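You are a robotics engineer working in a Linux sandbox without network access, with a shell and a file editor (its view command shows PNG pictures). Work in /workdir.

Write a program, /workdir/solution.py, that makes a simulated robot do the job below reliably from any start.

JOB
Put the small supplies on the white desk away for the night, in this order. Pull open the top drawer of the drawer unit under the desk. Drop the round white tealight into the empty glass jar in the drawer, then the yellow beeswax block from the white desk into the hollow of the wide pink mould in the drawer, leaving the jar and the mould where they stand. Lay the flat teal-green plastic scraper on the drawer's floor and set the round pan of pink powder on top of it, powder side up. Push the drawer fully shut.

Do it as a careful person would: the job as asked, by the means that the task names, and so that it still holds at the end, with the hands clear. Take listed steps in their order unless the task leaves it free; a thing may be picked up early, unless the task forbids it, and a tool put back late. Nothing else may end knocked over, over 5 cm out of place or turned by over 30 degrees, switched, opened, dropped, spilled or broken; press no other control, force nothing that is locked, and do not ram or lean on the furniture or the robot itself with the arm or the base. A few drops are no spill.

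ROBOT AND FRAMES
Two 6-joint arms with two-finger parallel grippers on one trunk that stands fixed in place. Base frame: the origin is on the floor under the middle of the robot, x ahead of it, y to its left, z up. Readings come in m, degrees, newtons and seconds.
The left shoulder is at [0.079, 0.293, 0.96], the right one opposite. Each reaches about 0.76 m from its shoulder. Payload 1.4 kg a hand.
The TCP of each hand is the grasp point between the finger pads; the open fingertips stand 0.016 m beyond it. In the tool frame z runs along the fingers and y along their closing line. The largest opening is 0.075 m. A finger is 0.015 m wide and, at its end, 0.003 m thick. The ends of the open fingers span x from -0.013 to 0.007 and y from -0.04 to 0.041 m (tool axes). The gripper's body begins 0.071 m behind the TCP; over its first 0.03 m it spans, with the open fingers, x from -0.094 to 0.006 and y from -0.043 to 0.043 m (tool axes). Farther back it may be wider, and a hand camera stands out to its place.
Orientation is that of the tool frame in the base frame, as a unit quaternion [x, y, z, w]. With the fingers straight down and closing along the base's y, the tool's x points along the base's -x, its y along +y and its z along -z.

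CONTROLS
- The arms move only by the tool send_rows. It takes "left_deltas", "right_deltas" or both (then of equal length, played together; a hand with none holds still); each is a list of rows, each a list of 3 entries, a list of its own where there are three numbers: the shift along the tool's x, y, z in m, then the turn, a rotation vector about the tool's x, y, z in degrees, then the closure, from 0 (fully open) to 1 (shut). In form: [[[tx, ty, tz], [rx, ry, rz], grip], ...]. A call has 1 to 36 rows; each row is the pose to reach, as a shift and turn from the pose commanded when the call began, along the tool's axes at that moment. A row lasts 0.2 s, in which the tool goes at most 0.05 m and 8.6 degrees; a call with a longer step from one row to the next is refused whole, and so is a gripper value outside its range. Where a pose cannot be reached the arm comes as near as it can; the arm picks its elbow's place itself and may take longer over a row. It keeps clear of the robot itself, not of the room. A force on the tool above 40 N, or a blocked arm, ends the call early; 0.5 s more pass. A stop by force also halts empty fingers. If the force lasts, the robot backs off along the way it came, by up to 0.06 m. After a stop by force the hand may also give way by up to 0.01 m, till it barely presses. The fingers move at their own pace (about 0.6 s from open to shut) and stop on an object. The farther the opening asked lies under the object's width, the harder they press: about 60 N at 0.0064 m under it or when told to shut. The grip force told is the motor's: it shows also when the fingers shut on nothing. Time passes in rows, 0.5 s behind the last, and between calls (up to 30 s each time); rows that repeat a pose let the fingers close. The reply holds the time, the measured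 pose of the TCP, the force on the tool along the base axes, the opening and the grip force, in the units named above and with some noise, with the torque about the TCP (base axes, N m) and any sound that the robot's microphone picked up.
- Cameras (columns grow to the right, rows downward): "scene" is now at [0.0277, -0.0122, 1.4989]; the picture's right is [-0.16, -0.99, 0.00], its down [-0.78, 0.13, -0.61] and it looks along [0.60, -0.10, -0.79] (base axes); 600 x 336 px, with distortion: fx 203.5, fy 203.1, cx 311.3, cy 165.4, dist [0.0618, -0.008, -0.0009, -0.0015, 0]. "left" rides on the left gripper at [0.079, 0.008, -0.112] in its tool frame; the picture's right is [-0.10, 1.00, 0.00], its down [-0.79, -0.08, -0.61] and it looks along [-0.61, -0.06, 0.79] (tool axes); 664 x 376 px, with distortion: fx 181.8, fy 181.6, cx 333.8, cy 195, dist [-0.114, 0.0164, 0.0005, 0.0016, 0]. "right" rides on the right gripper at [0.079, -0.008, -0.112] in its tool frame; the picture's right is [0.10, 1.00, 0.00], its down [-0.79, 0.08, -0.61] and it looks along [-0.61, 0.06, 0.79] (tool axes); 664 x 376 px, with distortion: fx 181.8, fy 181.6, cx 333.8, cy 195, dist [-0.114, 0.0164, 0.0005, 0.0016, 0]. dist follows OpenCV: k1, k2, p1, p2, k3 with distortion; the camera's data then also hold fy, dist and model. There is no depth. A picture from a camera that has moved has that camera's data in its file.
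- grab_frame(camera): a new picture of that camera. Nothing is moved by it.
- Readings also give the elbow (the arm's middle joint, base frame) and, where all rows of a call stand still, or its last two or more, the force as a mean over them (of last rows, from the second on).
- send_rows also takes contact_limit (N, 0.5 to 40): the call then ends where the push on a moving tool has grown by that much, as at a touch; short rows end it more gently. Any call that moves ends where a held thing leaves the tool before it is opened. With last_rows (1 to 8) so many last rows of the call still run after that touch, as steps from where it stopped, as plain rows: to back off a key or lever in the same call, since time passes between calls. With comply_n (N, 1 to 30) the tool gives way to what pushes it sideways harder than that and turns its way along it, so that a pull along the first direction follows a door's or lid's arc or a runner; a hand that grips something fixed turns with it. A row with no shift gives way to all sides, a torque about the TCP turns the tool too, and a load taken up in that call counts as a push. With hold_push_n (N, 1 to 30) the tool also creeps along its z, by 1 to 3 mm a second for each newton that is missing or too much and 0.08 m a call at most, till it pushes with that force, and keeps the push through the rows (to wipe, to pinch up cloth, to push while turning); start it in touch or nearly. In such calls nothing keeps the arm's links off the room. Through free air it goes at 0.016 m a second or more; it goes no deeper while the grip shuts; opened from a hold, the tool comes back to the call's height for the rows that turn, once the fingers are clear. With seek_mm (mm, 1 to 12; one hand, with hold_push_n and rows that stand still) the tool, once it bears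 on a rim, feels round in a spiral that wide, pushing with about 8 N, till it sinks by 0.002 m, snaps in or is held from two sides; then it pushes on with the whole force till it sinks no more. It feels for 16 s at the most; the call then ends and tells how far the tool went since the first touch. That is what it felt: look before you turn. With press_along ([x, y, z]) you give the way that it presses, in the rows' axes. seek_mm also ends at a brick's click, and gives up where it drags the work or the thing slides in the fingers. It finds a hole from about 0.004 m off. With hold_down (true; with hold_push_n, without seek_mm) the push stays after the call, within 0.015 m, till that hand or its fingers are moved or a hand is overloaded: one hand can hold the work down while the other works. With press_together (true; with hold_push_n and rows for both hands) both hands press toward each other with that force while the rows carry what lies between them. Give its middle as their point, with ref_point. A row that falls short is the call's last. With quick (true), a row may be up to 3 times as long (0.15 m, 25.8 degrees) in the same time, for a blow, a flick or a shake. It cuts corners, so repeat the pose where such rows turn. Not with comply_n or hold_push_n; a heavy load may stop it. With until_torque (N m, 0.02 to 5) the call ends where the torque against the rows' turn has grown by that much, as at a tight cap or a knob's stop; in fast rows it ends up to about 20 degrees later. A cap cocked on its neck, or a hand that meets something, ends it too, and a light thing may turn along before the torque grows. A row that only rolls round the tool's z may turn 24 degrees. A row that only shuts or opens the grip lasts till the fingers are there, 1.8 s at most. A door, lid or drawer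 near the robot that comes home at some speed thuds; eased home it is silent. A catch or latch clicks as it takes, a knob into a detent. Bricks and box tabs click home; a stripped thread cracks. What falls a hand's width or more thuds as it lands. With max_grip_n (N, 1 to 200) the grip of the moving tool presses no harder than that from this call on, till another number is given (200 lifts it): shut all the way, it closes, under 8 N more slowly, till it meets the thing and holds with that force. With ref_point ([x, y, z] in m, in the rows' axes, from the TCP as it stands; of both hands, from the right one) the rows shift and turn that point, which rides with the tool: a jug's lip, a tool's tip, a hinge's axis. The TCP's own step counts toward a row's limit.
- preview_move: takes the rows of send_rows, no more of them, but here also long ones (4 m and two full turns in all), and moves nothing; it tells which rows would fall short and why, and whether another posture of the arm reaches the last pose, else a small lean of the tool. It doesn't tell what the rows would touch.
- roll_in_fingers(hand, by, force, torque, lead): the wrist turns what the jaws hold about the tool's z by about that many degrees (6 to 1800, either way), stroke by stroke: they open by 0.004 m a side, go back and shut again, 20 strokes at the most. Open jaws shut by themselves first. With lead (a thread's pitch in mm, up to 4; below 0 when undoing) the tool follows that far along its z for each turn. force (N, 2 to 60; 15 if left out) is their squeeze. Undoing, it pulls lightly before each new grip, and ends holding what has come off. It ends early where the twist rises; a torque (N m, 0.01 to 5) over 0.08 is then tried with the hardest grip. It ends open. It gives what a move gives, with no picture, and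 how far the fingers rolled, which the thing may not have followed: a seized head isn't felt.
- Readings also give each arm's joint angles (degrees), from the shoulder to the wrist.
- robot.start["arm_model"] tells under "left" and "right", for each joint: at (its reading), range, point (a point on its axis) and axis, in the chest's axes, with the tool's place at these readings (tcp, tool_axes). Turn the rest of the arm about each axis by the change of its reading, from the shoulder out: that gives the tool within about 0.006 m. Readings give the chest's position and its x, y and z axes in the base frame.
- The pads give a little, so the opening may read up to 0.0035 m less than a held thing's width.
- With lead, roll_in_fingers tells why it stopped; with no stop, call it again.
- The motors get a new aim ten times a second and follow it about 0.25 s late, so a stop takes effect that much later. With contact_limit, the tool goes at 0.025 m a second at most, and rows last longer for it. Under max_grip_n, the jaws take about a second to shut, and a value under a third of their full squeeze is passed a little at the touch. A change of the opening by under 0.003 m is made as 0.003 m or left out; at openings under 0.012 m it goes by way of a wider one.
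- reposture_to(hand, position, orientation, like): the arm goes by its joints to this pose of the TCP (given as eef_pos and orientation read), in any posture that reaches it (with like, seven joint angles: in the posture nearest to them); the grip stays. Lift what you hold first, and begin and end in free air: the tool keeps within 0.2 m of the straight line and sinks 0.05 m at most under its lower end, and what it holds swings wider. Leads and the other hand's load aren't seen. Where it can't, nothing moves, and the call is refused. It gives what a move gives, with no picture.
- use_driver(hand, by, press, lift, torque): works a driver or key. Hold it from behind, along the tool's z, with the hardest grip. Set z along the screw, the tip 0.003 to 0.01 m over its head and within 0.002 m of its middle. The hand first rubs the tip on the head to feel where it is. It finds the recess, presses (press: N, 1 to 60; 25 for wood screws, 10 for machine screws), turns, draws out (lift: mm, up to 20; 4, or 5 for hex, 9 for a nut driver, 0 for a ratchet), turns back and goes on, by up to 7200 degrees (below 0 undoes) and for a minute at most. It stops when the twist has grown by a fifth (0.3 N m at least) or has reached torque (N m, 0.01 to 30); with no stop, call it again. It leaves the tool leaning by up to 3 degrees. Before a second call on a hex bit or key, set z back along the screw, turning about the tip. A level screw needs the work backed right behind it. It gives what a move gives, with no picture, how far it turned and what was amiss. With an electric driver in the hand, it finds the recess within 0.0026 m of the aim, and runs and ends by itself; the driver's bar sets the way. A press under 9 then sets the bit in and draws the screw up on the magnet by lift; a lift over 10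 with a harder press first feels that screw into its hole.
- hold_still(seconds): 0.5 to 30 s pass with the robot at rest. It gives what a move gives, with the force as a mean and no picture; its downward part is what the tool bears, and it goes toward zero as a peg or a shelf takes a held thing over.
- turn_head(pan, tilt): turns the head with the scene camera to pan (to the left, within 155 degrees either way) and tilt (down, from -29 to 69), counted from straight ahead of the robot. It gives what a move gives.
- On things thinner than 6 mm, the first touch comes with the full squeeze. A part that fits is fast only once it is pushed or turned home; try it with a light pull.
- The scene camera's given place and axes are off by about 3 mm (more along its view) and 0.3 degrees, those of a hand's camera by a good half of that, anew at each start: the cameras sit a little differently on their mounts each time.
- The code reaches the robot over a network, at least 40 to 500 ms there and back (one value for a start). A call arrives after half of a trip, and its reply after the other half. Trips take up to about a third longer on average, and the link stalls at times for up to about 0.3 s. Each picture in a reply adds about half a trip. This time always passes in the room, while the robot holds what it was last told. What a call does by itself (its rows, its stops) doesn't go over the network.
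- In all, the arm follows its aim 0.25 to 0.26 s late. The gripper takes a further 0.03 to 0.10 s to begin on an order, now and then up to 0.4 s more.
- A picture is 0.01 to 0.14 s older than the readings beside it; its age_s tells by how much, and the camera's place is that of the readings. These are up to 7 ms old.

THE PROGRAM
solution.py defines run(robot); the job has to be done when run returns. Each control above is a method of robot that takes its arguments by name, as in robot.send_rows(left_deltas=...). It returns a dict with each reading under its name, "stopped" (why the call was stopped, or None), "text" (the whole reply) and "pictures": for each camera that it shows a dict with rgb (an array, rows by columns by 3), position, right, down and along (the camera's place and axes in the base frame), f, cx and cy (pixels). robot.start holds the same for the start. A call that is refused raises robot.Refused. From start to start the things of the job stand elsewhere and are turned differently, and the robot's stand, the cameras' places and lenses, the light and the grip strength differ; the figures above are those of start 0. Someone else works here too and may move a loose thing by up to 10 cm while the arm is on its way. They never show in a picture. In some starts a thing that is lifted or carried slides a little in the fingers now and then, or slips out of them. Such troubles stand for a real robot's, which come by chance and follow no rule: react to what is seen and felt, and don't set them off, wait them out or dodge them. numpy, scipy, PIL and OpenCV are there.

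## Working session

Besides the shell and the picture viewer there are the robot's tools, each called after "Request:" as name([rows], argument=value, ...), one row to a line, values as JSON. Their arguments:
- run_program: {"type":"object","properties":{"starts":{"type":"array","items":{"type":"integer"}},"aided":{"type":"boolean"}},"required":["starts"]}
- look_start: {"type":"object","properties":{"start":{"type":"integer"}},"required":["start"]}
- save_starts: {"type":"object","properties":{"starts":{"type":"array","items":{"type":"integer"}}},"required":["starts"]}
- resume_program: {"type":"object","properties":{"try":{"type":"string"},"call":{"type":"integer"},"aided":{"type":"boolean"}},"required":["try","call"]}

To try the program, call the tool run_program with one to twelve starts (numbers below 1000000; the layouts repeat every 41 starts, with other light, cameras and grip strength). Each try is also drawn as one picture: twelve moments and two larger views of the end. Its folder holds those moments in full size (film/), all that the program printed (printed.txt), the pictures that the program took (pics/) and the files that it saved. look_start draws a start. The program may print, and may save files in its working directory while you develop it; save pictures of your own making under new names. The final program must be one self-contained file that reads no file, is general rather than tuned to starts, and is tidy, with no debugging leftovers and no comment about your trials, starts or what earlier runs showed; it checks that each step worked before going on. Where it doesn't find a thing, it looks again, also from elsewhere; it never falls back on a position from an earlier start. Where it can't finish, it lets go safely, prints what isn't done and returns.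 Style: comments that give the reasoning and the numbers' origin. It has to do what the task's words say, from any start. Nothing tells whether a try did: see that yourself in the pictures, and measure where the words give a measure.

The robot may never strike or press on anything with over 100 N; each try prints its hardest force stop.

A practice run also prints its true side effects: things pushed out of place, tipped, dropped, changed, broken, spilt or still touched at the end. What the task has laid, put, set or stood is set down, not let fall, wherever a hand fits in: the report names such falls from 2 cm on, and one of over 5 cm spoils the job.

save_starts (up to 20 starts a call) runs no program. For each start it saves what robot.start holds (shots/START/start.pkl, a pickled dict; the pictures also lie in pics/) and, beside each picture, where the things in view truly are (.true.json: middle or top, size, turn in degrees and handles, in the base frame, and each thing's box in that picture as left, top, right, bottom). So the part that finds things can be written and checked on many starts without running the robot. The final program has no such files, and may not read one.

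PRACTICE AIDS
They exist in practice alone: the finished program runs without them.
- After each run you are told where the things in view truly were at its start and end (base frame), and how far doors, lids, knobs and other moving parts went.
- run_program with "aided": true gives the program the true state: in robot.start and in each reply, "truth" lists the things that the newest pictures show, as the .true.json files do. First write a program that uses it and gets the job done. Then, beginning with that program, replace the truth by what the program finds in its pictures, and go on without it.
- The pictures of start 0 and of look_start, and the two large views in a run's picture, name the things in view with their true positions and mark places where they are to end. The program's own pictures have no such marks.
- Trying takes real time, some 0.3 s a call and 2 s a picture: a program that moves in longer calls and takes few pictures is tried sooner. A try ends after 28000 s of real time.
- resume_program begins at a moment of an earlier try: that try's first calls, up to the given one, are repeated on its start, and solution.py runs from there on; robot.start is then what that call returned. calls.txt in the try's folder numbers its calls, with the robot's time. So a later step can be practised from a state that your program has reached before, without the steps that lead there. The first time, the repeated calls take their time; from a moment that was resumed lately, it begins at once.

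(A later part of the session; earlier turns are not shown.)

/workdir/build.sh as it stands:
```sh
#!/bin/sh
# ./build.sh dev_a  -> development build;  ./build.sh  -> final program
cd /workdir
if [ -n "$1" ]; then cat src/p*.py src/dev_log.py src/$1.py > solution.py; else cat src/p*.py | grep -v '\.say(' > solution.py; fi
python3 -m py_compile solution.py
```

```bash
cd /workdir && sed -n 261,500p src/p8_job.py
```

```text
                maybe_home = move and move.final
            except Slipped:
                self.robot.say("SLIPPED")
                maybe_home = self.recover(move.arm, name)
            if maybe_home and self.is_home(move.arm, name):
                if name != "scraper":
                    self.sought.remove(name)
                    self.world.things.pop(name, None)
                return
        raise Trouble("the %s could not be put in its place" % name)

    def start_afresh(self, name):
        """What seems out of reach may only have been seen wrongly: forget the arms' corrections, and
        let the head take a new look."""
        self.robot.say("AFRESH")
        self.park()
        for arm in self.arms:
            arm.shift, arm.barred = np.zeros(3), []
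        for doubtful in {name, TARGET.get(name, name)}:
            self.missing[doubtful] = self.world.things[doubtful].pos
            self.look(target=self.missing[doubtful])

    def pick(self, move):
        """Take the thing and lift it. False if it was not where it was expected or was not caught."""
        arm, name = move.arm, move.thing.name

        def aim():
            thing = self.world.things[name]
            turned = 0 if thing.round else wrap(thing.yaw - move.thing.yaw, np.pi)
            return grasp(thing, thing.pos, move.heading + turned, move.tilt)

        pos, rot = aim()
        across = move.thing.round or abs(np.sin(move.heading - move.thing.yaw)) < 0.5
        width = move.thing.width if across else move.thing.length
        jaws = np.linspace(FULL_OPEN, width + 0.014, 4)         # the widest that the neighbours allow
        gaps = [min(arm.clearance(arm.solve(pos, rot), jaw, (name,) + LAYERS, SUPPORTS), 0.006) for jaw in jaws]
        arm.fingers(jaws[np.argmax(gaps)])
        if not self.go(arm, arm.solve(self.world.above(pos), rot)):
            return False
        found = self.home_in(arm, name, aim, (name,), SUPPORTS)
        if found is None:
            self.back_off(arm)
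            return False
        pos, rot = found
        self.lower(arm, pos, rot, feel=TIP_HEIGHT[name] == 0)
        arm.fingers(0, force=GRIP_FORCE)
        self.robot.say("grip", arm.width, width, arm.pose()[0] - pos)
        # The block may have fallen on its side.
        if abs(arm.width - width) < 0.005 or name == "block" and arm.width > 0.012:
            move.thing, move.heading = self.world.things.pop(name), heading_of(rot)
            arm.load = Load(move.thing, arm)
        else:
            arm.fingers(jaws[np.argmax(gaps)])
        arm.move(self.world.above(pos), rot)
        return arm.load is not None

    def lower(self, arm, pos, rot, feel):
        """Come down to a pose by sight, or for the last 4 mm by `feel`, to where the hand is borne."""
        arm.move(self.world.above(pos, 0.008), rot, 0.05)
        arm.settle(self.world.above(pos, 0.008), 0.002)
        arm.move(pos + 0.004 * feel * UP, rot, 0.05, free=False)
        arm.settle(pos + 0.004 * feel * UP)
        if feel:
            arm.bear_down(0.025)
            self.robot.say("borne", arm.pose()[0] - pos)

    def back_off(self, arm):
        """Rise out of the layers of things, if there is room."""
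        pos, rot = arm.pose()
        spot = self.world.above(pos - 0.025 * UP)
        if arm.clearance(arm.q) < 0.008 and arm.clearance(arm.solve(spot, rot), skip=LAYERS) > 0:
            arm.move(spot, rot)

    def deliver(self, move):
        """Set the load down as planned, or as planned anew if things have moved. If its place cannot be
        found, it goes back to where it was. Gives the move that was made."""
        for _ in range(3):
            with suppress(NoWay):
                if self.place(move):
                    return move
            self.back_off(move.arm)
            if TARGET.get(move.thing.name) in self.missing:
                break
            move = plan_move(self.arms, self.world, move.thing, True, move) or move
        return self.put_back(move.arm)

    def put_back(self, arm):
        load = arm.load
        move = Move(arm, load.thing, load.tilt, load.heading, load.thing.pos, load.tilt, load.heading, False)
        self.place(move, anyhow=True)
        return move

    def place(self, move, anyhow=False):
        """Carry the load to the move's end and let go. False, with the load still held, if that place
        turns out to be elsewhere or taken."""
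        arm, thing, world = move.arm, move.thing, self.world
        target = TARGET.get(thing.name) if move.final else None
        skip, touch = home(world, thing)[1:] if move.final else ((), SUPPORTS)

        def aim():
            foot = home(world, thing)[0][0] if target else move.foot
            pos, rot = grasp(thing, foot, move.end_heading, move.end_tilt)
            pos[:2] = (foot - rot @ arm.load.middle)[:2]
            if thing.name == "block":   # the lower end of a leaning block hangs deeper
                pos[2] += thing.length / 2 * np.sin(abs(move.end_tilt - move.tilt))
            return pos, rot

        pos, rot = aim()
        carry(arm, world.above(pos), move.end_heading, move.end_tilt, self.rng)
        if target:
            found = self.home_in(arm, target, aim, skip, touch)
            if found is None:
                return False
            pos, rot = found
        else:
            self.look(arm)
            if not anyhow and (room_at(world, thing, move.foot) < 0.003 or not arm.can_reach(pos, rot, LAYERS, touch)):
                return False
        arm.move(world.above(pos, 0.025), rot)
        self.lower(arm, pos, rot, feel=target is None)
        self.robot.say("release", arm.width, arm.pose()[0] - pos)
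        arm.load = None
        # The jar's mouth leaves the fingers 4 mm on either side.
        arm.fingers(arm.width + (0.008 if target in VESSELS else 0.014))
        foot = home(world, thing)[0][0] if target else move.foot
        self.missing[thing.name] = foot
        if not target:
            world.things[thing.name] = Thing(thing.name, foot, thing.yaw + move.end_heading - move.heading)
        arm.move(self.world.above(pos), rot)
        arm.fingers(FULL_OPEN)
        if not move.final:
            self.look(arm)
        return True

    def recover(self, arm, name):
        """After a slip: note where to look for the thing. True if it may have fallen into its vessel."""
        arm.fingers(FULL_OPEN)
        pos = arm.pose()[0]
        over_desk = self.world.local(pos)[0] < DESK_EDGE and pos[2] > DESK_TOP
        self.missing[name] = np.r_[pos[:2], DESK_TOP if over_desk else FLOOR_Z]
        self.back_off(arm)
        return TARGET.get(name) in VESSELS and np.linalg.norm((self.world.things[TARGET[name]].pos - pos)[:2]) < 0.06

    def is_home(self, arm, name):
        """Whether a look shows the thing in its place: from where the hand is, or else from elsewhere."""
        world = self.world
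        place = world.things[TARGET.get(name, name)].pos
        ignore = ("pan", "scraper") if name == "pan" else ()      # stacked, they would mislead
        for count, ranges in enumerate((None, (0.2, 0.24, 0.3, 0.36), (0.3, 0.36, 0.45), (0.15, 0.18, 0.22))):
            sight = self.look_from(place + 0.03 * UP, ranges, ignore) if ranges else self.look(arm, ignore=ignore)
            if sight is None:
                continue
            if name == "tealight":
                # Once three looks have not shown it beside the jar, a weaker sign will do.
                self.robot.say("in jar", sight.wax_in(world.things["jar"]))
                there = name in self.missing and sight.wax_in(world.things["jar"]) > (0.36 if count < 2 else 0.2)
            elif name == "block":       # most of it shows within the hollow's rim
                mould = world.things["mould"]
                shown = (sight.coloured(name) & sight.cover(mould.pos + circle(0.042, mould.height))).sum()
                whole = sight.cover(mould.pos + 0.015 * UP + SHAPE[name]).sum()
                self.robot.say("in mould", shown, whole)
                there = shown > max(0.5 * whole, 30) and ("mould" in sight.seen or count >= 2)
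            elif name == "scraper":
                there = name in sight.seen and world.in_drawer(world.things[name].pos)
            else:                       # the pan's middle is over the scraper's flat part
                scraper = world.things["scraper"]
                fit = sight.find(name, FLOOR_Z + scraper.height)
                top = None if fit is None else fit[:3] + SIZE[name][2] * UP
                off = 1.0 if fit is None else np.linalg.norm(
                    (sight.view.meet(sight.view.project(top), FLOOR_Z + scraper.height + SIZE[name][2]) - scraper.pos)[:2])
                self.robot.say("on scraper", off)
                there = off < 0.013
            if there:
                self.missing.pop(name, None)
                return True
        return False

    def drag(self, thing):
        """Draw a thing nearer under the shut fingertips."""
        failed = [up for start, up in self.drags if np.linalg.norm(start - thing.pos) < 0.025]
        arm, planned, rot, shift = plan_drag(self.arms, self.world, thing, failed)
        self.robot.say("drag", thing.name, arm.hand, planned, rot[:, 2], shift)
        arm.fingers(0.0)
        if not self.go(arm, arm.solve(self.world.above(planned), rot)):
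            return
        found = self.home_in(arm, thing.name, lambda: (planned + self.world.things[thing.name].pos - thing.pos, rot),
                             (thing.name,), SUPPORTS)
        if found is None:
            return self.back_off(arm)
        self.lower(arm, found[0], rot, feel=True)
        arm.move(np.r_[(found[0] + shift)[:2], arm.pose()[0][2]], rot, 0.06, free=False, press=DRAG_FORCE)
        arm.move(self.world.above(arm.pose()[0]), rot)
        thing = self.world.things[thing.name]
        self.drags.append((thing.pos, rot[2]))
        thing.pos = self.missing[thing.name] = thing.pos + 0.7 * shift      # it lags or is left behind
        self.look(target=thing.pos)

    def let_go(self):
        """After a failure: put a load back where it was, or else down where the hand is, and stand clear."""
        def release():
            if arm.load:
                arm.bear_down(0.3)
            arm.load = None
            arm.fingers(arm.width + 0.02)

        for arm in self.arms if self.world.origin is not None else ():
            for attempt in (lambda: arm.load and self.put_back(arm), release, lambda: self.back_off(arm), lambda: self.park(arm)):
                with suppress(Trouble, Slipped, self.robot.Refused):
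                    attempt()


def run(robot):
    job = Job(robot)
    steps = [("pull the drawer open", job.open_drawer),
             ("drop the tealight into the jar", lambda: job.put("tealight")),
             ("drop the beeswax block into the mould", lambda: job.put("block")),
             ("lay the scraper in the drawer", lambda: job.put("scraper")),
             ("set the pan on the scraper", lambda: job.put("pan")),
             ("push the drawer shut", job.shut_drawer)]
    for index, (_, step) in enumerate(steps):
        try:
            step()
        except (Trouble, robot.Refused) as trouble:
            job.let_go()
            print("Stopped because %s. Not done: %s." % (trouble, "; ".join(text for text, _ in steps[index:])))
            return
```

```bash
cd /workdir && for f in src/p*.py; do echo "$f: first=$(head -c 20 $f | od -c | head -1 | cut -c9-50) last=$(tail -c 4 $f | od -c | head -1| cut -c9-)"; done; python3 - <<'E'
t=open('/workdir/src/p6_drawer.py').read().strip('\n')+'\n\n\n'
open('/workdir/src/p6_drawer.py','w').write(t)
E
./build.sh dev_a && time python3 /tmp/t4.py 0 2 3 21 22 7 5 8 2>&1 | tail -60
```

```text
src/p1_kin.py: first=  f   r   o   m       c   o   n   t   e    last=  )  \n  \n  \n
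src/p2_world.py: first=  #       -   -   -   -   -   -   -   -    last=  }  \n  \n  \n
src/p3_arm.py: first=  #       -   -   -   -   -   -   -   -    last=  )  \n  \n  \n
src/p4_view.py: first=  #       -   -   -   -   -   -   -   -    last=  T  \n  \n  \n
src/p5_find.py: first=  #       -   -   -   -   -   -   -   -    last=  e  \n  \n  \n
src/p6_drawer.py: first= \n  \n   #       -   -   -   -   -   -    last=  (   )   ]  \n
src/p7_plan.py: first=  #       -   -   -   -   -   -   -   -    last=  ]  \n  \n  \n
src/p8_job.py: first=  #       -   -   -   -   -   -   -   -    last=  u   r   n  \n
0 -135 t r40/40 | dragb l 0.25 [0.17 0.62 0.77] | b r50/50 | drags l 0.25 [0.32 0.56 0.77] | s l25/25 | p l30/30 2s
2 -135 t l35/35 | b l40/40 | drags l 0.25 [0.43 0.75 0.5 ] | s l15/15 | p l15/15 1s
3 -135 t r45/45 | b r50/50 | drags l 0.25 [0.43 0.75 0.5 ] | s l25/25 | p-stage l45/45 | p r50/50 2s
21 -135 t r55/55 | dragb r 0.17 [0.64 0.64 0.42] | b l45/45 | drags l 0.25 [0.43 0.75 0.5 ] | s l35/35 | p l35/35 1s
22 135 t l65/65 | b r50/55 | drags r 0.21 [0.43 0.75 0.5 ] | s r20/20 | p l50/50 1s
7 90 t r20/20 | b r40/40 | s r20/20 | p r45/45 1s
5 -90 t l25/25 | b l45/45 | s l30/30 | p l15/15 1s
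8 -90 t l30/30 | b l40/40 | s l15/15 | p l15/15 1s
real	0m4.762s
user	0m8.441s
sys	0m0.280s
```

```bash
cd /workdir && cat src/p4_view.py
```

```text
# ------------------------------------------------------------------ pictures
class View:
    """A picture with its camera. `hidden` marks where the robot itself is in the way."""

    def __init__(self, picture):
        self.rgb = picture["rgb"].astype(np.float32)
        self.grey = self.rgb.mean(2)
        self.focal = np.array([picture["f"], picture.get("fy", picture["f"])])
        self.centre = np.array([picture["cx"], picture["cy"]])
        self.dist = np.array(picture.get("dist", np.zeros(5)), float)
        self.pos = np.array(picture["position"], float)
        self.rot = Rotation.from_matrix(np.stack([picture[k] for k in ("right", "down", "along")], 1)).as_matrix()
        self.hidden = np.zeros(self.grey.shape, np.uint8)

    def pixels(self, local, limit=5.5):
        """Pixels of points given in the camera's own axes; far outside where there are none."""
        xy = local[..., :2] / np.maximum(local[..., 2:], 1e-4)
        x, y, r2 = xy[..., 0], xy[..., 1], (xy ** 2).sum(-1)
        k1, k2, p1, p2, _ = self.dist
        bent = xy * (1 + k1 * r2 + k2 * r2 * r2)[..., None] + np.stack(
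            [2 * p1 * x * y + p2 * (r2 + 2 * x * x), p1 * (r2 + 2 * y * y) + 2 * p2 * x * y], -1)
        return np.where((r2 < limit)[..., None], bent * self.focal + self.centre, -999.0)

    def project(self, points):
        return self.pixels((points - self.pos) @ self.rot)

    def ray(self, uv):
        """The directions in which pixels look."""
        xy = (uv - self.centre) / self.focal
        for _ in range(12):
            local = np.concatenate([xy, np.ones_like(xy[..., :1])], -1)
            xy = np.clip(xy + (uv - self.pixels(local, np.inf)) / self.focal, -2.5, 2.5)
        return unit(local) @ self.rot.T

    def meet(self, uv, z):
        """Where the pixels' rays meet a level."""
        ray = self.ray(uv)
        return self.pos + ray * (z - self.pos[2]) / np.minimum(ray[..., 2:], -1e-3)

    def at(self, uv, image):
        """The image between its pixels; NaN outside of it and behind the robot."""
        place = [uv[..., 1], uv[..., 0]]
        blocked = map_coordinates(self.hidden, place, order=0, cval=1) > 0
        return np.where(blocked, np.nan, map_coordinates(image, place, order=1, mode="nearest"))

    def sample(self, points, image):
        return self.at(self.project(points), image)

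    def hide_balls(self, centres, radii):
        """Mark spheres as hidden, by their outline as seen from the camera."""
        angles = np.linspace(0, 2 * np.pi, 14)[:, None]
        for centre, radius in zip(centres, radii):
            sight = centre - self.pos
            side = unit(np.cross(sight, [0.3, 0.5, 0.8]))
            rim = centre + radius * (np.cos(angles) * side + np.sin(angles) * np.cross(unit(sight), side))
            self.hide_hull(rim)

    def hide_hull(self, points, grow=0):
        uv = self.project(points)
        uv = uv[uv[:, 0] > -999]
        if len(uv) > 2:
            hull = cv2.convexHull(np.round(uv).astype(np.int32))
            cv2.fillConvexPoly(self.hidden, hull, 1)
            if grow:
                cv2.polylines(self.hidden, [hull], True, 1, 2 * grow)

    def hide_robot(self, arms):
        x, y, z = combos([-0.08, 0.16], np.linspace(-0.42, 0.42, 15), [0.865, 0.9])
        self.hide_hull(np.stack([x, y, z], 1))
        for arm in arms:
            centres, radii = arm.spheres(arm.q)
            shoulder, elbow = forward(arm.hand, arm.q)[2][:2]
            self.hide_balls(centres, radii + 0.012)
            self.hide_balls(shoulder + np.linspace(-0.15, 1, 8)[:, None] * (elbow - shoulder), [0.052] * 8)

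    def segments(self):
        """Straight edges: for each, the normal of its plane of sight, the ray to its middle
        (both in the camera's axes) and the angle that it spans."""
        x, y = np.meshgrid(np.arange(-420.0, 420), np.arange(-260.0, 240))
        focal = self.focal[0]
        uv = self.pixels(np.stack([x / focal, y / focal, np.ones_like(x)], -1)).astype(np.float32)
        flat = cv2.remap(self.grey, uv[..., 0], uv[..., 1], cv2.INTER_CUBIC, borderMode=cv2.BORDER_REPLICATE)
        found = cv2.createLineSegmentDetector(cv2.LSD_REFINE_STD, 0.8, 0.8, 1.0).detect(
            flat.clip(0, 255).astype(np.uint8))[0]
        ends = np.zeros((0, 2, 2)) if found is None else found.reshape(-1, 2, 2)
        rays = unit(np.concatenate([(ends - [420, 260]) / focal, np.ones(ends.shape[:2] + (1,))], -1))
        share = np.linspace(0, 1, 9)[:, None]
        along = self.pixels(rays[:, :1] * (1 - share) + rays[:, 1:] * share)
        normals = np.cross(rays[:, 0], rays[:, 1])
        span = np.linalg.norm(normals, axis=1)
        keep = (span > 0.07) & (np.isnan(self.at(along, self.grey)).mean(1) < 0.3)
        return unit(normals[keep]), unit(rays[keep].sum(1)), span[keep]


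def robust_step(residual, jacobian, sigma, prior_info, prior_pull, scale):
    """One Gauss-Newton step in which residuals well beyond `scale` lose their weight."""
    weight = 1 / (1 + (residual / scale) ** 2) ** 2 / sigma ** 2
    info = jacobian.T @ (jacobian * weight[:, None]) + prior_info
    return -np.linalg.solve(info, jacobian.T @ (weight * residual) + prior_info @ prior_pull), info


def learn_tilt(arm, view):
    """Most straight edges in the room run along the desk's three axes. How they lie in a hand's
    picture tells the hand's true orientation to about 0.3 degrees, and so the arm's offsets."""
    normals, middles, span = view.segments()
    sigma = np.hypot(0.004 / span, 0.004)           # 0.75 px over the length, and 0.25 degrees
    angles = tool_angles(arm.q)
    in_tool = tool_axes(*angles).T @ view.rot

    def misfit(offset):
        axes = (tool_axes(*(angles + offset)) @ in_tool).T @ arm.world.axes
        return normals @ axes / np.maximum(np.sqrt(1 - (middles @ axes) ** 2), 0.2)

    # Play in the gears shifts the offsets a little from posture to posture.
    cov = arm.offset_cov + np.eye(4) * rad(0.25) ** 2
    offset, rows, info = arm.offset.copy(), np.arange(len(span)), np.linalg.inv(cov)
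    for width in (0.06, 0.03, 0.015, 0.008, 0.004, 0, 0, 0):
        all_three = misfit(offset)
        nearest = np.abs(all_three).argmin(1)
        residual = all_three[rows, nearest]
        jacobian = np.stack([(misfit(offset + 1e-5 * e)[rows, nearest] - residual) / 1e-5 for e in np.eye(4)], 1)
        step, info = robust_step(residual, jacobian, sigma, np.linalg.inv(cov), offset - arm.offset,
                                 2 * np.hypot(sigma, width))
        offset += step
    arm.offset, arm.offset_cov = offset, np.linalg.inv(info)


def hand_view(arm, picture):
    """The view of a hand's camera, put where the camera truly is."""
    view = View(picture)
    pos, read, _ = forward(arm.hand, arm.q)
    view.hide_robot([arm.other])
    for side in (1, -1):                            # its own fingers and body
        pad = arm.width / 2
        finger = [[x, side * (pad + y), z] for x, z, thick in ((0.007, 0.016, 0.003), (-0.006, 0.016, 0.003),
                  (0.008, -0.058, 0.026), (-0.095, -0.058, 0.026)) for y in (0, thick)]
        view.hide_hull(pos + np.array(finger) @ read.T, grow=5)
    body = np.stack(combos([-0.095, 0.008], [-0.048, 0.048], [-0.056, -0.087]), 1)
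    view.hide_hull(pos + body @ read.T, grow=4)
    column = np.stack(combos([-0.06, -0.012], [-0.032, 0.032], [-0.08, -0.11, -0.13]), 1)
    view.hide_hull(pos + column @ read.T, grow=4)
    learn_tilt(arm, view)
    true_pos, true_rot = arm.pose()
    view.pos, view.rot = true_pos + true_rot @ read.T @ (view.pos - pos), true_rot @ read.T @ view.rot
    return view


def edge_offsets(view, uv, normals, image, reach):
    """Where along each normal (px, within `reach`) the image falls most steeply, and how steeply
    (NaN where that cannot be seen)."""
    steps = np.arange(-reach, reach + 0.1, 0.5)
    profile = view.at(uv[:, None] + steps[:, None] * normals[:, None], image)
    fall = gaussian_filter1d(-np.gradient(profile, 0.5, axis=1), 1.0, axis=1, truncate=2)
    blocked = np.isnan(fall[:, len(steps) // 2])
    fall = np.nan_to_num(fall)
    k, rows = fall[:, 1:-1].argmax(1) + 1, np.arange(len(uv))
    before, peak, after = fall[rows, k - 1], fall[rows, k], fall[rows, k + 1]
    strength = np.where((before == 0) | (after == 0) | (peak < np.maximum(before, after)), 0, peak)
    return steps[k] + 0.5 * summit(before, peak, after), np.where(blocked, np.nan, strength)


def summit(before, peak, after):
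    """Where the parabola through three evenly spaced values is highest, in steps from the middle one."""
    return np.clip(0.5 * (before - after) / np.minimum(before - 2 * peak + after, -1e-9), -1, 1)


# ------------------------------------------------------------ finding the desk
def find_desk(view):
    """The desk frame (origin, heading) to a centimetre or two: where the desk's top best covers what
    is white in the picture, with the wooden desk at its far end. None if nothing looks like it."""
    # The room's level edges run two ways, at right angles: this gives the heading but for quarter turns.
    normals, _, span = view.segments()
    level = np.cross(normals @ view.rot.T, UP)
    headings, trial = np.arctan2(level[:, 1], level[:, 0]), rad(np.arange(0, 90, 0.25))
    votes = (span * np.exp(-(wrap(trial[:, None] - headings, np.pi / 2) / rad(1.2)) ** 2)).sum(1)
    # The top is the brightest thing in the room. Against that, in log units, its dimmest part is 0.2
    # darker and 0.07 redder; the floor is at least 0.33 darker and 0.11 redder, the wood 0.6 redder.
    red, _, blue = np.moveaxis(np.log(view.rgb + 8), 2, 0)
    brightest = blue > np.percentile(blue, 95)
    warm = red - blue - np.median((red - blue)[brightest])
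    white = np.clip((blue - np.median(blue[brightest]) - 1.5 * warm + 0.38) / 0.1, -1, 1)
    wooden = np.clip((warm - 0.4) / 0.1, -1, 1)
    cell = 0.005
    a, u = np.meshgrid(np.arange(-1.6, 0.4, cell), np.arange(-2.0, 1.3, cell), indexing="ij")

    def total(image, a0, a1, u0, u1):
        """For each cell as the frame's origin, the integral of what is seen of `image` over a rectangle."""
        sums = cv2.integral(np.nan_to_num(view.sample(plane, image))) * cell ** 2
        rows = [np.clip(np.arange(len(a)) + round(end / cell), 0, len(a))[:, None] for end in (a0, a1)]
        cols = [np.clip(np.arange(a.shape[1]) + round(end / cell), 0, a.shape[1]) for end in (u0, u1)]
        return sums[rows[1], cols[1]] - sums[rows[0], cols[1]] - sums[rows[1], cols[0]] + sums[rows[0], cols[0]]

    best = (0.05, None)                 # m2 of white, at the least
    for heading in trial[votes.argmax()] + np.arange(4) * np.pi / 2:
        plane = np.stack([a, u, np.full_like(a, DESK_TOP)], -1) @ turn(2, heading).T
        # Clutter covers half of the top behind the clear strip, so there dark counts for little.
        score = (total(white, -CLEAR_DEPTH, DESK_EDGE, DESK_START, DESK_END) + total(wooden, -0.25, 0.3, -1.1, DESK_START)
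                 + total(0.4 * white + 0.25, -0.7, -CLEAR_DEPTH, DESK_START, DESK_END))
        # The handle faces the robot, and is ahead of it and within its reach.
        score[(a > -0.03) | (plane[..., 0] < 0.15) | (np.hypot(a, u) > 0.9)] = 0
        k = np.unravel_index(score.argmax(), score.shape)
        if score[k] > best[0]:
            best = (score[k], (plane[k] * [1, 1, 0], wrap(heading)))
    return best[1]


def fit_desk(view, world):
    """Refine the desk frame by the top's front edge and one of its ends, to a fraction of a pixel,
    if enough of them is in sight."""
    # Each edge: its two ends in the desk frame, with the white side on the left. The front edge looks
    # 4 mm farther out than it is, since its bright face shows as well.
    edges = [((DESK_EDGE + 0.004, -0.46, DESK_TOP), (DESK_EDGE + 0.004, DESK_END - 0.01, DESK_TOP)),
             ((-0.01, DESK_END, DESK_TOP), (-0.33, DESK_END, DESK_TOP)),
             ((-0.25, DESK_START, DESK_TOP), (-0.02, DESK_START, DESK_TOP))]
    points = np.vstack([np.linspace(*edge, 50) for edge in edges])
    along = np.repeat([unit(np.subtract(end, start)) for start, end in edges], 50, axis=0)
    start = fit = np.r_[world.origin[:2], world.heading]

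    def place(x, shift=0.0):
        return view.project(np.r_[x[:2], 0] + (points + shift) @ turn(2, x[2]).T)

    for reach in (5, 3, 2, 2):
        uv = place(fit)
        run = unit(place(fit, 0.001 * along) - uv)
        normals = np.stack([-run[:, 1], run[:, 0]], 1)
        offset, strength = edge_offsets(view, uv, normals, view.grey, reach)
        jacobian = np.stack([((place(fit + 1e-5 * e) - uv) * normals).sum(1) / 1e-5 for e in np.eye(3)], 1)
        good = strength > 2
        counts = good.reshape(-1, 50).sum(1)
        if min(counts[0], counts[1:].max()) < 10:
            return
        good[100:] &= counts[1] < 20    # the head's aim is off by 0.3 degrees: the far end is the last resort
        fit = fit + robust_step(-offset[good], jacobian[good], 1.0, np.diag(1 / np.square([0.03, 0.03, 0.002])), fit - start, reach / 2)[0]
    world.origin, world.heading = np.r_[fit[:2], 0], fit[2]


def find_front(view, world):
    """How far the drawer's front is from where it was expected, as a hand's camera sees it from
    close by: the shift that best lays the panel's upper and lower edge and the shiny bar on the picture."""
    light, along = gaussian_filter(np.log(view.grey + 8), 0.6), world.axes[:, 1]
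    a, z = combos(*[np.arange(-0.033, 0.0331, 0.0015)] * 2)

    def edge(line_a, line_z, half, aside=0.0):
        points = world.point(world.opening + line_a + a[:, None], np.linspace(-half, half, 24), line_z + z[:, None])
        sight = points - view.pos
        across = unit(np.cross(along, sight))
        step = across * 0.004 * np.linalg.norm(sight, axis=-1, keepdims=True)       # about 0.7 px
        points = points + aside * across
        return np.nan_to_num(np.tanh((view.sample(points + step, light) - view.sample(points - step, light)) / 0.08))

    score = sum(np.abs(edge(PANEL_FACE, level, PANEL_HALF - 0.02).mean(1)) for level in (PANEL_TOP, PANEL_FOOT))
    for aside, weight in ((0.0, 0.2), (0.003, 0.3), (0.006, 0.6), (0.0105, -0.5), (0.014, -0.3)):
        score += weight * sum(np.abs(edge(0.0, BAR_Z, 0.06, side * aside)).mean(1) for side in (1, -1))
    k = (score - 0.08 * (a ** 2 + z ** 2) / 0.015 ** 2).argmax()
    return np.array([a[k], 0, z[k]]) @ world.axes.T
```

```bash
cd /workdir && cat src/p5_find.py; cat src/dev_log.py src/dev_a.py; cat dev/judge.py
```

```text
# -------------------------------------------------------------- finding things
# The coloured part of each thing, from the middle of its foot, as measured in close pictures. Of the
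# pan it is the powder. The scraper is ground to an edge at one end, and the mould tapers to its foot.
SHAPE = {"pan": circle(0.0217, 0.012),
         "block": np.vstack([rounded(0.0435, 0.0285, 0.001, 0), rounded(0.0435, 0.0285, 0.001, 0.0155)]),
         "scraper": np.vstack([rounded(0.0735, 0.0485, 0.004, 0), rounded(0.049, 0.0485, 0.003, 0.0065, -0.012)]),
         "mould": np.vstack([rounded(0.1, 0.1, 0.012, 0), rounded(0.11, 0.11, 0.012, 0.033)])}
# Colours in the plane of log(R/G) and log(B/G): the hue's range in degrees and the least saturation.
COLOUR = {"block": (-95, -52, 0.25), "scraper": (155, 215, 0.17), "pan": (11, 50, 0.22),
          "mould": (9, 45, 0.4), "roller": (-15, 10, 0.4), "pegs": (-80, -40, 0.17)}
# The colourless things are drawn, as upright cones (radius and height of both ends, in mm) painted one
# over the other, with the log of their brightness against the surroundings as fitted to close
# pictures. The tealight: its shadow, the cup's wall, the cup's inside, the wax and the wick. The jar:
# its thick foot, its wall, the hollow, the bright rim and the mouth.
DRAWING = {name: [(np.vstack([circle(r0, z0), circle(r1, z1)]) / 1000, shade) for r0, z0, r1, z1, shade in cones]
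           for name, cones in {
    "tealight": [(22.5, 0, 19, 17, -0.07), (19, 0, 19, 17, -0.12), (19, 17, 19, 17, -0.19),
                 (18, 15.5, 18, 15.5, 0.04), (0.6, 15.5, 0.6, 19.5, -0.22)],
    "jar": [(25.5, 0, 31.5, 68, -0.03), (25, 15, 33, 68, 0.13), (20, 12, 31, 68, 0.03),
            (31.5, 68, 31.5, 68, 0.2), (27.6, 68, 27.6, 68, 0.04)]}.items()}
# The least match for a thing that is expected at a place, and for one that might be anywhere. In plain
# view the tealight scores 0.6 to 0.9 and the jar 0.3 to 0.75; other things up to 0.55 and 0.4.
KNOWN_MATCH, NEW_MATCH = {"tealight": 0.45, "jar": 0.28}, {"tealight": 0.6, "jar": 0.45}
GRAIN = 0.007               # detail fainter than this (in log brightness) is the camera's own


def regions(world):
    """Where loose things can lie: the level of the desk and of the drawer's floor, each with its
    bounds (a from, a to, u from, u to)."""
    found = {DESK_TOP: (-CLEAR_DEPTH, DESK_EDGE, -0.62, DESK_END)}
    if world.opening > 0.3:
        found[FLOOR_Z] = (PANEL_FACE, world.opening + INNER_FRONT, -INNER_HALF, INNER_HALF)
    return found


def within(world, points, bounds, margin=0.0):
    a, u, _ = np.moveaxis(world.local(points), -1, 0)
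    return (a > bounds[0] + margin) & (a < bounds[1] - margin) & (u > bounds[2] + margin) & (u < bounds[3] - margin)


def cuts(eye, points, solid):
    """Whether the straight line from `eye` to each point passes through a box."""
    x, y, yaw, half_l, half_w, _, low, high = solid
    middle, half = np.array([x, y, (low + high) / 2]), np.array([half_l, half_w, (high - low) / 2])
    begin, run = (eye - middle) @ turn(2, yaw), (points - eye) @ turn(2, yaw) + 1e-9
    one, two = (-half - begin) / run, (half - begin) / run
    return np.maximum(np.minimum(one, two).max(-1), 0) < np.minimum(np.maximum(one, two).min(-1), 1)


def screened(world, eye, points, also=()):
    """Whether the furniture, or a thing named in `also`, stands between `eye` and each point."""
    solids, names = world.solids(), ("desk", "unit", "panel", "near_wall", "far_wall", "front_wall") + also
    return np.any([cuts(eye, points, solids[name]) for name in names if name in solids], axis=0)


def detail(image):
    """Fine detail alone, without the grain and without soft shadows and gleams."""
    return cv2.GaussianBlur(image, (0, 0), 0.7) - cv2.GaussianBlur(image, (0, 0), 2.5)


class Sight:
    """What one view shows of the loose things."""

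    def __init__(self, view, world):
        self.view, self.world = view, world
        # The desk and the drawer are white, so their middle colour is the camera's cast.
        white = np.vstack([world.point(*combos(np.linspace(a0, a1, 24)[1:-1], np.linspace(u0, u1, 30)[1:-1]), level + 0.001)
                           for level, (a0, a1, u0, u1) in regions(world).items()])
        white = white[self.in_sight(white)]
        tint = np.stack([view.sample(white, view.rgb[..., k]) for k in range(3)], 1)
        tint = np.median((tint + 1) / (tint + 1).mean(1, keepdims=True), axis=0) if len(white) > 10 else np.ones(3)
        self.rgb = view.rgb / np.float32(tint)
        light = np.log(self.rgb + 10)
        self.chroma = light[..., [0, 2]] - light[..., 1:2]
        smooth = cv2.GaussianBlur(self.chroma, (0, 0), 0.7)
        self.hue = np.degrees(np.arctan2(smooth[..., 1], smooth[..., 0]))
        self.saturation = np.hypot(smooth[..., 0], smooth[..., 1])
        # Hard edges and glints are held down, or they would drown the faint ones that are sought.
        # From straight above, the jar's rim is less bright than speckled, so speckle counts as brightness.
        grey = light.mean(2)
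        speckle = np.minimum(np.abs(grey - cv2.GaussianBlur(grey, (0, 0), 0.7)), 0.03)
        self.fine = {name: 0.07 * np.tanh(detail(image) / 0.07)
                     for name, image in (("tealight", grey), ("jar", grey + 8 * speckle))}

    def in_sight(self, points):
        """Which points are in the picture, with neither the robot nor the furniture before them."""
        return np.isfinite(self.view.sample(points, self.view.grey)) & ~screened(self.world, self.view.pos, points)

    # ---- coloured things
    def coloured(self, name):
        low, high, least = COLOUR[name]
        return ((self.hue - low) % 360 < high - low) & (self.saturation > least) & (self.view.hidden == 0)

    def cover(self, points):
        """The pixels in sight within the outline of some points."""
        mask, uv = np.zeros_like(self.view.hidden), self.view.project(points)
        uv = uv[uv[:, 0] > -999]
        if len(uv) > 2:
            cv2.fillConvexPoly(mask, cv2.convexHull(np.int32(np.round(8 * uv))), 1, shift=3)
        return (mask > 0) & (self.view.hidden == 0)

    def fit(self, name, start, spread, reaches=(10, 7, 4, 3, 2, 2)):
        """Fit a thing's outline to the edges of its colour. `start` is x, y, z and heading, and
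        `spread` how well each is known. Gives the fit and the shares of the outline that are in
        sight and that match."""
        view, hue = self.view, rad(np.mean(COLOUR[name][:2]))
        start, info = np.array(start, float), np.diag(1 / np.square(spread))
        fit, axis = start.copy(), np.float32([np.cos(hue), np.sin(hue)])
        # Ratios of colours take no notice of shading, but only differences put a blurred edge where it is.
        coarse, exact = self.chroma @ axis, (self.rgb[..., [0, 2]] - self.rgb[..., 1:2]) @ axis / 60

        def body(x):
            return SHAPE[name] @ turn(2, x[3]).T + x[:3]

        for reach in reaches:
            local = (body(fit) - view.pos) @ view.rot
            if local[:, 2].min() < 0.02:
                return fit, 0.0, 0.0
            flat = local[:, :2] / local[:, 2:]
            first = cv2.convexHull(np.float32(flat), returnPoints=False)[:, 0]
            second = np.roll(first, -1)
            along = np.r_[0, np.cumsum(np.linalg.norm(flat[second] - flat[first], axis=1) + 1e-9)]
            marks = np.interp((np.arange(64) + 0.5) / 64 * along[-1], along, np.arange(len(along)))
            first, second, share = first[marks.astype(int)], second[marks.astype(int)], marks[:, None] % 1

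            def outline(x, on=0.0):
                return body(x)[first] * (1 - share - on) + body(x)[second] * (share + on)

            uv = view.project(outline(fit))
            run = unit(view.project(outline(fit, 0.01)) - uv)
            normals = np.stack([run[:, 1], -run[:, 0]], 1)
            offset, strength = edge_offsets(view, uv, normals, coarse if reach > 3 else exact, reach)
            seen = np.isfinite(strength) & self.in_sight(outline(fit) + 0.012 * UP)
            good = seen & (strength > 0.03)
            jacobian = np.stack([((view.project(outline(fit + 1e-5 * e)) - uv) * normals).sum(1) / 1e-5
                                 for e in np.eye(4)], 1)[good]
            step = np.zeros(4)
            for scale in (2 * reach, reach, reach / 2):
                step += robust_step(jacobian @ step - offset[good], jacobian, 0.8, info, fit + step - start, scale)[0]
            fit += step
        close = np.abs(jacobian @ step - offset[good]) < 0.9
        return fit, seen.mean(), close.sum() / max(seen.sum(), 1)

    def search_coloured(self, name, level, known):
        """Of the patches of a thing's colour, the one that its shape fits best: foot and heading, or None."""
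        view, mask, middle = self.view, self.coloured(name), SHAPE[name].mean(0) * UP
        bounds = regions(self.world).get(DESK_TOP if level > PANEL_TOP else FLOOR_Z)
        count, labels, stats, centres = cv2.connectedComponentsWithStats(np.uint8(mask))
        best = (0.55, None)

        def overlap(x, patch):
            shown = self.cover(SHAPE[name] @ turn(2, x[3]).T + x[:3])
            return (shown & mask).sum() / max((shown | patch).sum(), 1)

        for k in np.argsort(-stats[1:, 4])[:12] + 1:
            patch, pos = labels == k, view.meet(centres[k], level + middle[2]) - middle
            if not (bounds and within(self.world, pos, bounds, -0.01) and self.in_sight(pos[None] + middle + 0.01 * UP)[0]):
                continue
            if not 0.25 < stats[k, 4] / max(self.cover(SHAPE[name] + pos).sum(), 1) < 2.5 or stats[k, 4] < 8:
                continue
            if name == "block" and level < PANEL_TOP and np.median(self.saturation[patch]) < 0.37:
                continue                # the wooden pegs in the drawer have nearly its hue, but are paler
            starts = [np.r_[pos, yaw] for yaw in rad(np.arange(0, 1 if name == "pan" else 180, 15))]
            starts += [np.r_[known.pos, known.yaw]] if known else []
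            start = max(starts, key=lambda x: overlap(x, patch))
            for half_turn in (0, np.pi) if name == "scraper" else (0,):
                fit, seen, match = self.fit(name, start + [0, 0, 0, half_turn], [0.03, 0.03, 0.012, 0.3])
                fit, seen, match = self.fit(name, fit, [0.05, 0.05, 0.03, 0.3], (4, 3, 2))
                quality = 0.5 * (overlap(fit, patch) + match)
                if seen > 0.55 and match > 0.4 and abs(fit[2] - level) < 0.05 and quality > best[0]:
                    best = (quality, fit)
        return best[1]

    # ---- colourless things
    def match(self, name, pos, reach):
        """Slide the drawing of a thing at `pos` over the picture, by up to `reach` px. Gives how well
        it matches at best and the place there, at the same distance. The measure is the mean of the
        correlations of its six sectors, so that no single strong edge passes for the thing."""
        view, top = self.view, pos + SIZE[name][2] * UP
        patches, middle = [view.project(pos + points) for points, _ in DRAWING[name]], view.project(top)
        corner = np.floor(np.vstack(patches).min(0)).astype(int) - 4
        size = np.ceil(np.vstack(patches).max(0)).astype(int) + 5 - corner
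        if corner.min() < -900 or size.max() > 200:
            return 0.0, pos
        canvas = np.zeros(4 * size[::-1], np.float32)
        for uv, (_, shade) in zip(patches, DRAWING[name]):
            cv2.fillConvexPoly(canvas, cv2.convexHull(np.int32(np.round(32 * (uv - corner) + 12))), shade, shift=3)
        drawing = detail(cv2.resize(canvas, tuple(size), interpolation=cv2.INTER_AREA))
        shift = np.float32([[1, 0, reach - corner[0]], [0, 1, reach - corner[1]]])
        window, hidden = (cv2.warpAffine(image, shift, tuple(size + 2 * reach)) for image in (self.fine[name], view.hidden))
        window[hidden > 0] = 0
        inked = cv2.dilate(np.abs(drawing), np.ones((3, 3))) > 0.004
        x, y = np.meshgrid(*[np.arange(n) - at for n, at in zip(size, middle - corner)])
        sector, score = np.int32(np.arctan2(y, x) % (2 * np.pi) // (np.pi / 3)), 0.0
        for k in range(6):
            weight = np.float32(inked & (sector == k))
            power = np.maximum(cv2.matchTemplate(window ** 2, weight, cv2.TM_CCORR), 0) + GRAIN ** 2 * weight.sum()
            score = score + (cv2.matchTemplate(window, drawing * weight, cv2.TM_CCORR)
                             / np.sqrt(power * (drawing ** 2 * weight).sum() + 1e-12) / 6)
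        row, col = np.add(np.unravel_index(score[1:-1, 1:-1].argmax(), (2 * reach - 1,) * 2), 1)
        across, down = score[row, col - 1:col + 2], score[row - 1:row + 2, col]
        part = np.array([summit(*across), summit(*down)])
        best = score[row, col] + 0.25 * part @ [across[2] - across[0], down[2] - down[0]]
        ray = view.ray(middle + [col, row] + part - reach)
        return best, pos + view.pos + ray * np.linalg.norm(top - view.pos) - top

    def match_freely(self, name, pos, reach=3):
        """The same, with the distance found from the thing's size."""
        def tries(scales, reach):
            sight = pos + SIZE[name][2] * UP - self.view.pos
            return [self.match(name, pos + scale * sight, reach) for scale in scales], sight

        pos = max(tries([-0.06, 0, 0.06], reach)[0], key=lambda one: one[0])[1]
        fine, sight = tries(np.arange(-0.08, 0.081, 0.02), 3)
        scores = np.array([score for score, _ in fine])
        k = scores[1:-1].argmax() + 1
        return scores[k], fine[k][1] + 0.02 * summit(*gaussian_filter1d(scores, 0.7)[k - 1:k + 2]) * sight

    def scale(self, points):
        """Pixels to a metre at some points, the way in which the lens stretches them most."""
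        return np.max([np.linalg.norm(self.view.project(points + 0.01 * axis) - self.view.project(points), axis=-1)
                       for axis in np.eye(3)], axis=0) / 0.01

    def follow_drawn(self, name, pos, reach):
        """How well a colourless thing matches within `reach` (m) of where it should be, and its foot."""
        top = pos + SIZE[name][2] * UP
        if not self.in_sight(top + circle(0.015, 0)).any() or not 170 < self.scale(top) < 3000:
            return 0.0, pos
        return self.match_freely(name, pos, int(reach * self.scale(top)) + 3)

    def search_drawn(self, name, level):
        """The same anywhere on a level. At a flat angle any straight edge looks like a rim, so such
        places are left to other views."""
        view, rise, bounds = self.view, SIZE[name][2] * UP, regions(self.world)[level]
        seeds = self.world.point(*combos(np.arange(*bounds[:2], 0.035) + 0.02, np.arange(*bounds[2:], 0.035) + 0.02), level)
        scales = self.scale(seeds + rise)
        usable = self.in_sight(seeds + rise) & (unit(view.pos - seeds - rise)[:, 2] > 0.4) & (scales > 170) & (scales < 3000)
        tries = [self.match(name, seed, int(0.022 * scale) + 2) for seed, scale in zip(seeds[usable], scales[usable])]
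        found = []
        for _, pos in sorted(tries, key=lambda one: -one[0])[:6]:
            pos = view.meet(view.project(pos + rise), level + rise[2]) - rise
            tint = self.saturation[self.cover(pos + rise + circle(0.022, 0))]
            if within(self.world, pos, bounds, 0.005) and len(tint) and np.median(tint) < 0.13:
                found.append(self.match_freely(name, pos))
        return max(found, key=lambda one: one[0], default=(0.0, None))

    def wax_in(self, jar):
        """How much it looks as if the tealight stood in the jar, whose floor is 7.5 mm high: up to 0.34
        for an empty jar. Through the glass the drawing matches poorly, but the wax is brighter than the
        ring round it, and an empty jar's middle is darker."""
        foot, light = jar.pos + 0.0075 * UP, np.log(self.view.grey + 10)
        x, y = combos(*[[0, -0.003, 0.003]] * 2)
        places = foot + np.stack([x, y, 0 * x], 1)[:, None]
        disc, ring = (self.view.sample(places + np.vstack([circle(r / 1000, 0.0165) for r in radii]), light)
                      for radii in ((6, 10, 13, 15.5), (20.5, 22, 23.5)))
        if np.isnan(disc).mean() > 0.3 or not self.in_sight(foot[None] + 0.017 * UP)[0]:
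            return 0.0
        contrast = np.nanpercentile(disc, 30, axis=1) - np.nanmedian(ring, axis=1)
        return self.follow_drawn("tealight", foot, 0.01)[0] + contrast[0] + contrast.max()

    # ---- any thing
    def find(self, name, level):
        """Foot and heading of the thing that rests on `level`, or None. How far off it is comes from its size."""
        known = self.world.things.get(name)
        known = known if known and abs(known.pos[2] - level) < 0.05 else None
        if name not in DRAWING:
            return self.search_coloured(name, level, known)
        score, pos = self.follow_drawn(name, known.pos, 0.025) if known else (0.0, None)
        if score < NEW_MATCH[name]:
            new_score, new_pos = self.search_drawn(name, level)
            score, pos = (new_score, new_pos) if new_score > NEW_MATCH[name] else (score, pos)
        return np.r_[pos, 0] if score > KNOWN_MATCH[name] else None

    def survey(self, levels, unsure):
        """Those things that are in sight, each on one of the `levels` given by its name, and how much
        higher the camera truly is than was thought, where its height is `unsure` (m)."""
        found = {}
        for name in levels:
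            for level in levels[name]:
                fit = self.find(name, level) if name not in found and level in regions(self.world) else None
                if fit is None:
                    continue
                top = fit[:3] + SIZE[name][2] * UP
                sight = top - self.view.pos
                # From afar and at a flat angle, the place is too uncertain; and a vessel's own parts can pass for a supply.
                if np.linalg.norm(sight) > 0.2 and unit(sight)[2] > -0.35 or name in SUPPLIES and self.in_vessel(top, level):
                    continue
                # Its size tells the thing's height to 1.5 % and 0.3 px, the camera's aim to 0.3 degrees and 1 mm.
                by_size = (0.015 ** 2 + (0.3 / (SIZE[name][1] * self.scale(top))) ** 2) * sight[2] ** 2
                found[name] = (fit, level, sight, by_size, 0.005 ** 2 * sight @ sight + 0.001 ** 2)
        gaps = np.array([level - fit[2] for fit, level, *_ in found.values()])
        sigma, rise = np.sqrt([by_size + by_aim for *_, by_size, by_aim in found.values()]), 0.0
        for scale in (1.0, 6 * sigma, 3 * sigma):
            rise += robust_step(rise - gaps, np.ones((len(gaps), 1)), sigma, np.eye(1) / unsure ** 2, [rise], scale)[0][0]
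        things = {}
        for name, (fit, level, sight, by_size, by_aim) in found.items():
            pos = fit[:3] + sight / sight[2] * (level - fit[2] - rise) * by_size / (by_size + by_aim)
            things[name] = Thing(name, [*pos[:2], level], fit[3])
        return things, rise

    def in_vessel(self, point, level):
        """Whether the line of sight through a point leads into the jar or the mould."""
        uv = self.view.project(point)
        return level == FLOOR_Z and any(
            distance(self.view.meet(uv, level + 0.02), self.world.things[name].solid()) < 0
            for name in VESSELS if name in self.world.things)

    def bystander(self, name, level):
        """The rectangle round a coloured thing that is only to be kept clear of. If it is partly
        hidden, what was known of it before is kept."""
        mask = self.coloured(name)
        for thing in self.world.things.values():
            if thing.name not in BYSTANDERS:
                mask &= ~self.cover(thing.outline(0.008))
        rows, cols = np.nonzero(mask)
        points = self.view.meet(np.stack([cols, rows], 1).astype(float), level + 0.008)
        steep = unit(self.view.pos - points)[:, 2] > 0.35
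        points = points[steep & within(self.world, points, regions(self.world)[level], 0.004) & self.in_sight(points)]
        if len(points) >= 12:
            points = points[np.linalg.norm(points - np.median(points, axis=0), axis=1) < 0.075]
        if len(points) < 12:
            return None
        middle, sides, angle = cv2.minAreaRect(np.float32(points[:, :2]))
        thing = Thing(name, [*middle, level], rad(angle), (*sides, 0.016, 0.002))
        whole = name not in self.world.things or self.in_sight(thing.outline(0.01) + 0.001 * UP).all()
        return thing if whole and 0.05 < max(sides) < 0.15 and min(sides) > 0.015 else None




# ---- development only
import pickle as _pk, time as _tm, traceback as _tb, copy as _cp
NAMES={'tealight':'tealight','yellow beeswax block':'block','green plastic wax scraper':'scraper','pan of pink mica':'pan','red glue tape roller':'roller','spare candle jar':'jar','flat pink lotus mould':'mould'}
class _Spy:
    def __init__(s, robot):
        s._r = robot; s.log = [("start", {}, robot.start)]; s.start = robot.start; s.Refused = robot.Refused
        s.truth = {}; s._t(robot.start); s.f = open("trace.txt", "w"); s.views = []; s.notes = []
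    def _t(s, r):
        for t in r.get("truth") or []:
            d = s.truth.get("top drawer unit drawer")
            if t["name"] == "yellow beeswax block" and d and np.cross(d["axis"], np.subtract(t["centre"], d["centre"]))[2] < -0.9: continue
            s.truth[t["name"]] = t
    def __getattr__(s, name):
        def call(**k):
            r = getattr(s._r, name)(**k); s.log.append((name, k, r)); s._t(r)
            extra = [l for l in r["text"].split("\n") if not l.startswith(("left_", "right_", "chest", "head", "time_s", "taken", "stops so")) and "allow" not in l]
            h = "left" if "left_deltas" in k else "right" if "right_deltas" in k else k.get("hand")
            if h and h + "_eef_pos" in r:
                s.f.write(f"  #{len(s.log)-1} {r['time_s']} {h[0]} n={len(k.get(h+'_deltas', []))} {r[h+'_eef_pos']} F{r[h+'_force']} w={r[h+'_width']} g={r[h+'_grip_force']} {r['stopped'] or ''} {extra or ''}\n")
                if r['stopped'] or extra: s.say("!!", len(s.log)-1, r['stopped'] or '', extra or '')
            else: s.f.write(f"  #{len(s.log)-1} {name} {k} {extra or ''}\n")
            s.f.flush(); return r
        return call
    def say(s, *a):
        if a[0] == "look": return
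        s.f.write(" ".join(str(x) for x in a) + "\n"); s.f.flush()
    def dump(s):
        for n, k, r in s.log:
            for p in r.get("pictures", {}).values():
                if "rgb" in p and not isinstance(p["rgb"], bytes): p["rgb"] = cv2.imencode(".png", p["rgb"])[1].tobytes()
        _pk.dump(s.log, open("log.pkl", "wb")); _pk.dump(s.views, open("views.pkl", "wb"))
_look = Job.look
def _l(self, arm=None, target=None, ignore=()):
    w, R = self.world, self.robot
    before = {n: dict(t.__dict__) for n, t in _cp.deepcopy(w.things).items()}; t0 = _tm.process_time()
    sight = _look(self, arm, target, ignore); v = sight.view
    T = {NAMES[k]: dict(t) for k, t in R.truth.items() if k in NAMES}
    d = {k: x for k, x in v.__dict__.items() if k not in ("rgb", "grey", "hidden")}; d["hidden"] = cv2.imencode(".png", v.hidden)[1].tobytes()
    R.views.append(dict(i=len(R.log) - 1, cam=arm.hand if arm else "scene", v=d, origin=w.origin, heading=w.heading, opening=w.opening, T=T, before=before,
        after={n: dict(t.__dict__) for n, t in _cp.deepcopy(w.things).items()}, seen=sight.seen, sought=list(self.sought), missing=list(self.missing), ignore=ignore,
        pose=arm and arm.pose(), shift=arm and arm.shift.copy(), width=arm and arm.width, load=arm and arm.load and dict(name=arm.load.thing.name, middle=arm.load.middle.copy(), shape=arm.load.shape)))
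    def err(n):
        if n not in T or n not in w.things: return ""
        return str(np.round(1000 * (w.things[n].pos[:2] - T[n]["centre"][:2])).astype(int)).replace(" ", ",").replace(",,", ",").replace("[,", "[")
    R.say("L%d" % (len(R.log) - 1), arm.hand[0] if arm else "head", *[n[:3] + err(n) for n in self.sought if n in sight.seen], *[n[:3] for n in BYSTANDERS if n in w.things],
          "sh" + str(np.round(1000 * arm.shift).astype(int)) if arm else "", "%.1fs" % (_tm.process_time() - t0))
    return sight
Job.look = _l
np.set_printoptions(precision=4, suppress=True, linewidth=200)
_run = run
def run(robot):
    robot = _Spy(robot)
    try: _run(robot)
    except Exception: print(_tb.format_exc()[-600:]); robot.say(_tb.format_exc())
    robot.dump()
# python3 dev/judge.py 012 [-v]: outcome of aided runs from the logged truth
exec(open('/workdir/dev/sim.py').read())
import os,re
for f in sorted(glob.glob(f'/workdir/runs/{sys.argv[1]}*/log.pkl'),key=lambda f:int(f.split('start')[1].split('/')[0])):
    run=os.path.dirname(f);L=pickle.load(open(f,'rb'));T={};first={};last={};jumps=[];prev={}
    for i,(n,k,r) in enumerate(L):
        tr={t['name']:t for t in r.get('truth') or []}
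        if 'top drawer unit drawer' in tr: D=tr['top drawer unit drawer']
        if not tr: continue
        try: D
        except NameError: continue
        w=World();fill(w,{'top drawer unit drawer':D})
        for t in r.get('truth') or []:
            if t['name'] not in NAMES: continue
            p=w.local(np.array(t['centre']))
            if p[1]<-.9: continue
            if p[2]<.64:
                if 'top drawer unit drawer' not in tr: continue
                p=p-[D['now'],0,0]
            nm=NAMES[t['name']];last[nm]=(p,t['tilt'],t['foot_top_z'][0],t['yaw']);first.setdefault(nm,last[nm])
    tr=open(run+'/trace.txt').read();g=lambda n:last.get(n,(np.full(3,9.),0,0,0))
    d=lambda a,b:1000*np.linalg.norm((g(a)[0]-g(b)[0])[:2])
    F=max([np.linalg.norm(r[h+'_force']) for n,k,r in L for h in SIDE if h+'_force' in r])
    print(os.path.basename(run),'hd%d'%round(np.degrees(w.heading)),'t%d'%L[-2][2].get('time_s',0),
      'tea %.0f z%.3f t%.0f|blk %.0f z%.3f t%.0f|scr z%.3f|pan %.0f z%.3f t%.0f'%(d('tealight','jar'),g('tealight')[2],g('tealight')[1],d('block','mould'),g('block')[2],g('block')[1],g('scraper')[2],d('pan','scraper'),g('pan')[2],g('pan')[1]),
      '|mv',*['%s%.0f'%(n[0],1000*np.linalg.norm((first[n][0]-last[n][0])[:2])) for n in('jar','mould','roller') if n in first],'|dr %.4f F%.0f'%(D['now'],F),
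      'moves',len(re.findall('^move',tr,re.M)),'drags',len(re.findall('^drag',tr,re.M)),'slips',tr.count('SLIPPED'),
      'J',np.round(first['jar'][0][:2],2) if 'jar' in first else '','M',np.round(first['mould'][0][:2],2) if 'mould' in first else '',open(run+'/printed.txt').read()[:70].strip())
    del D
```

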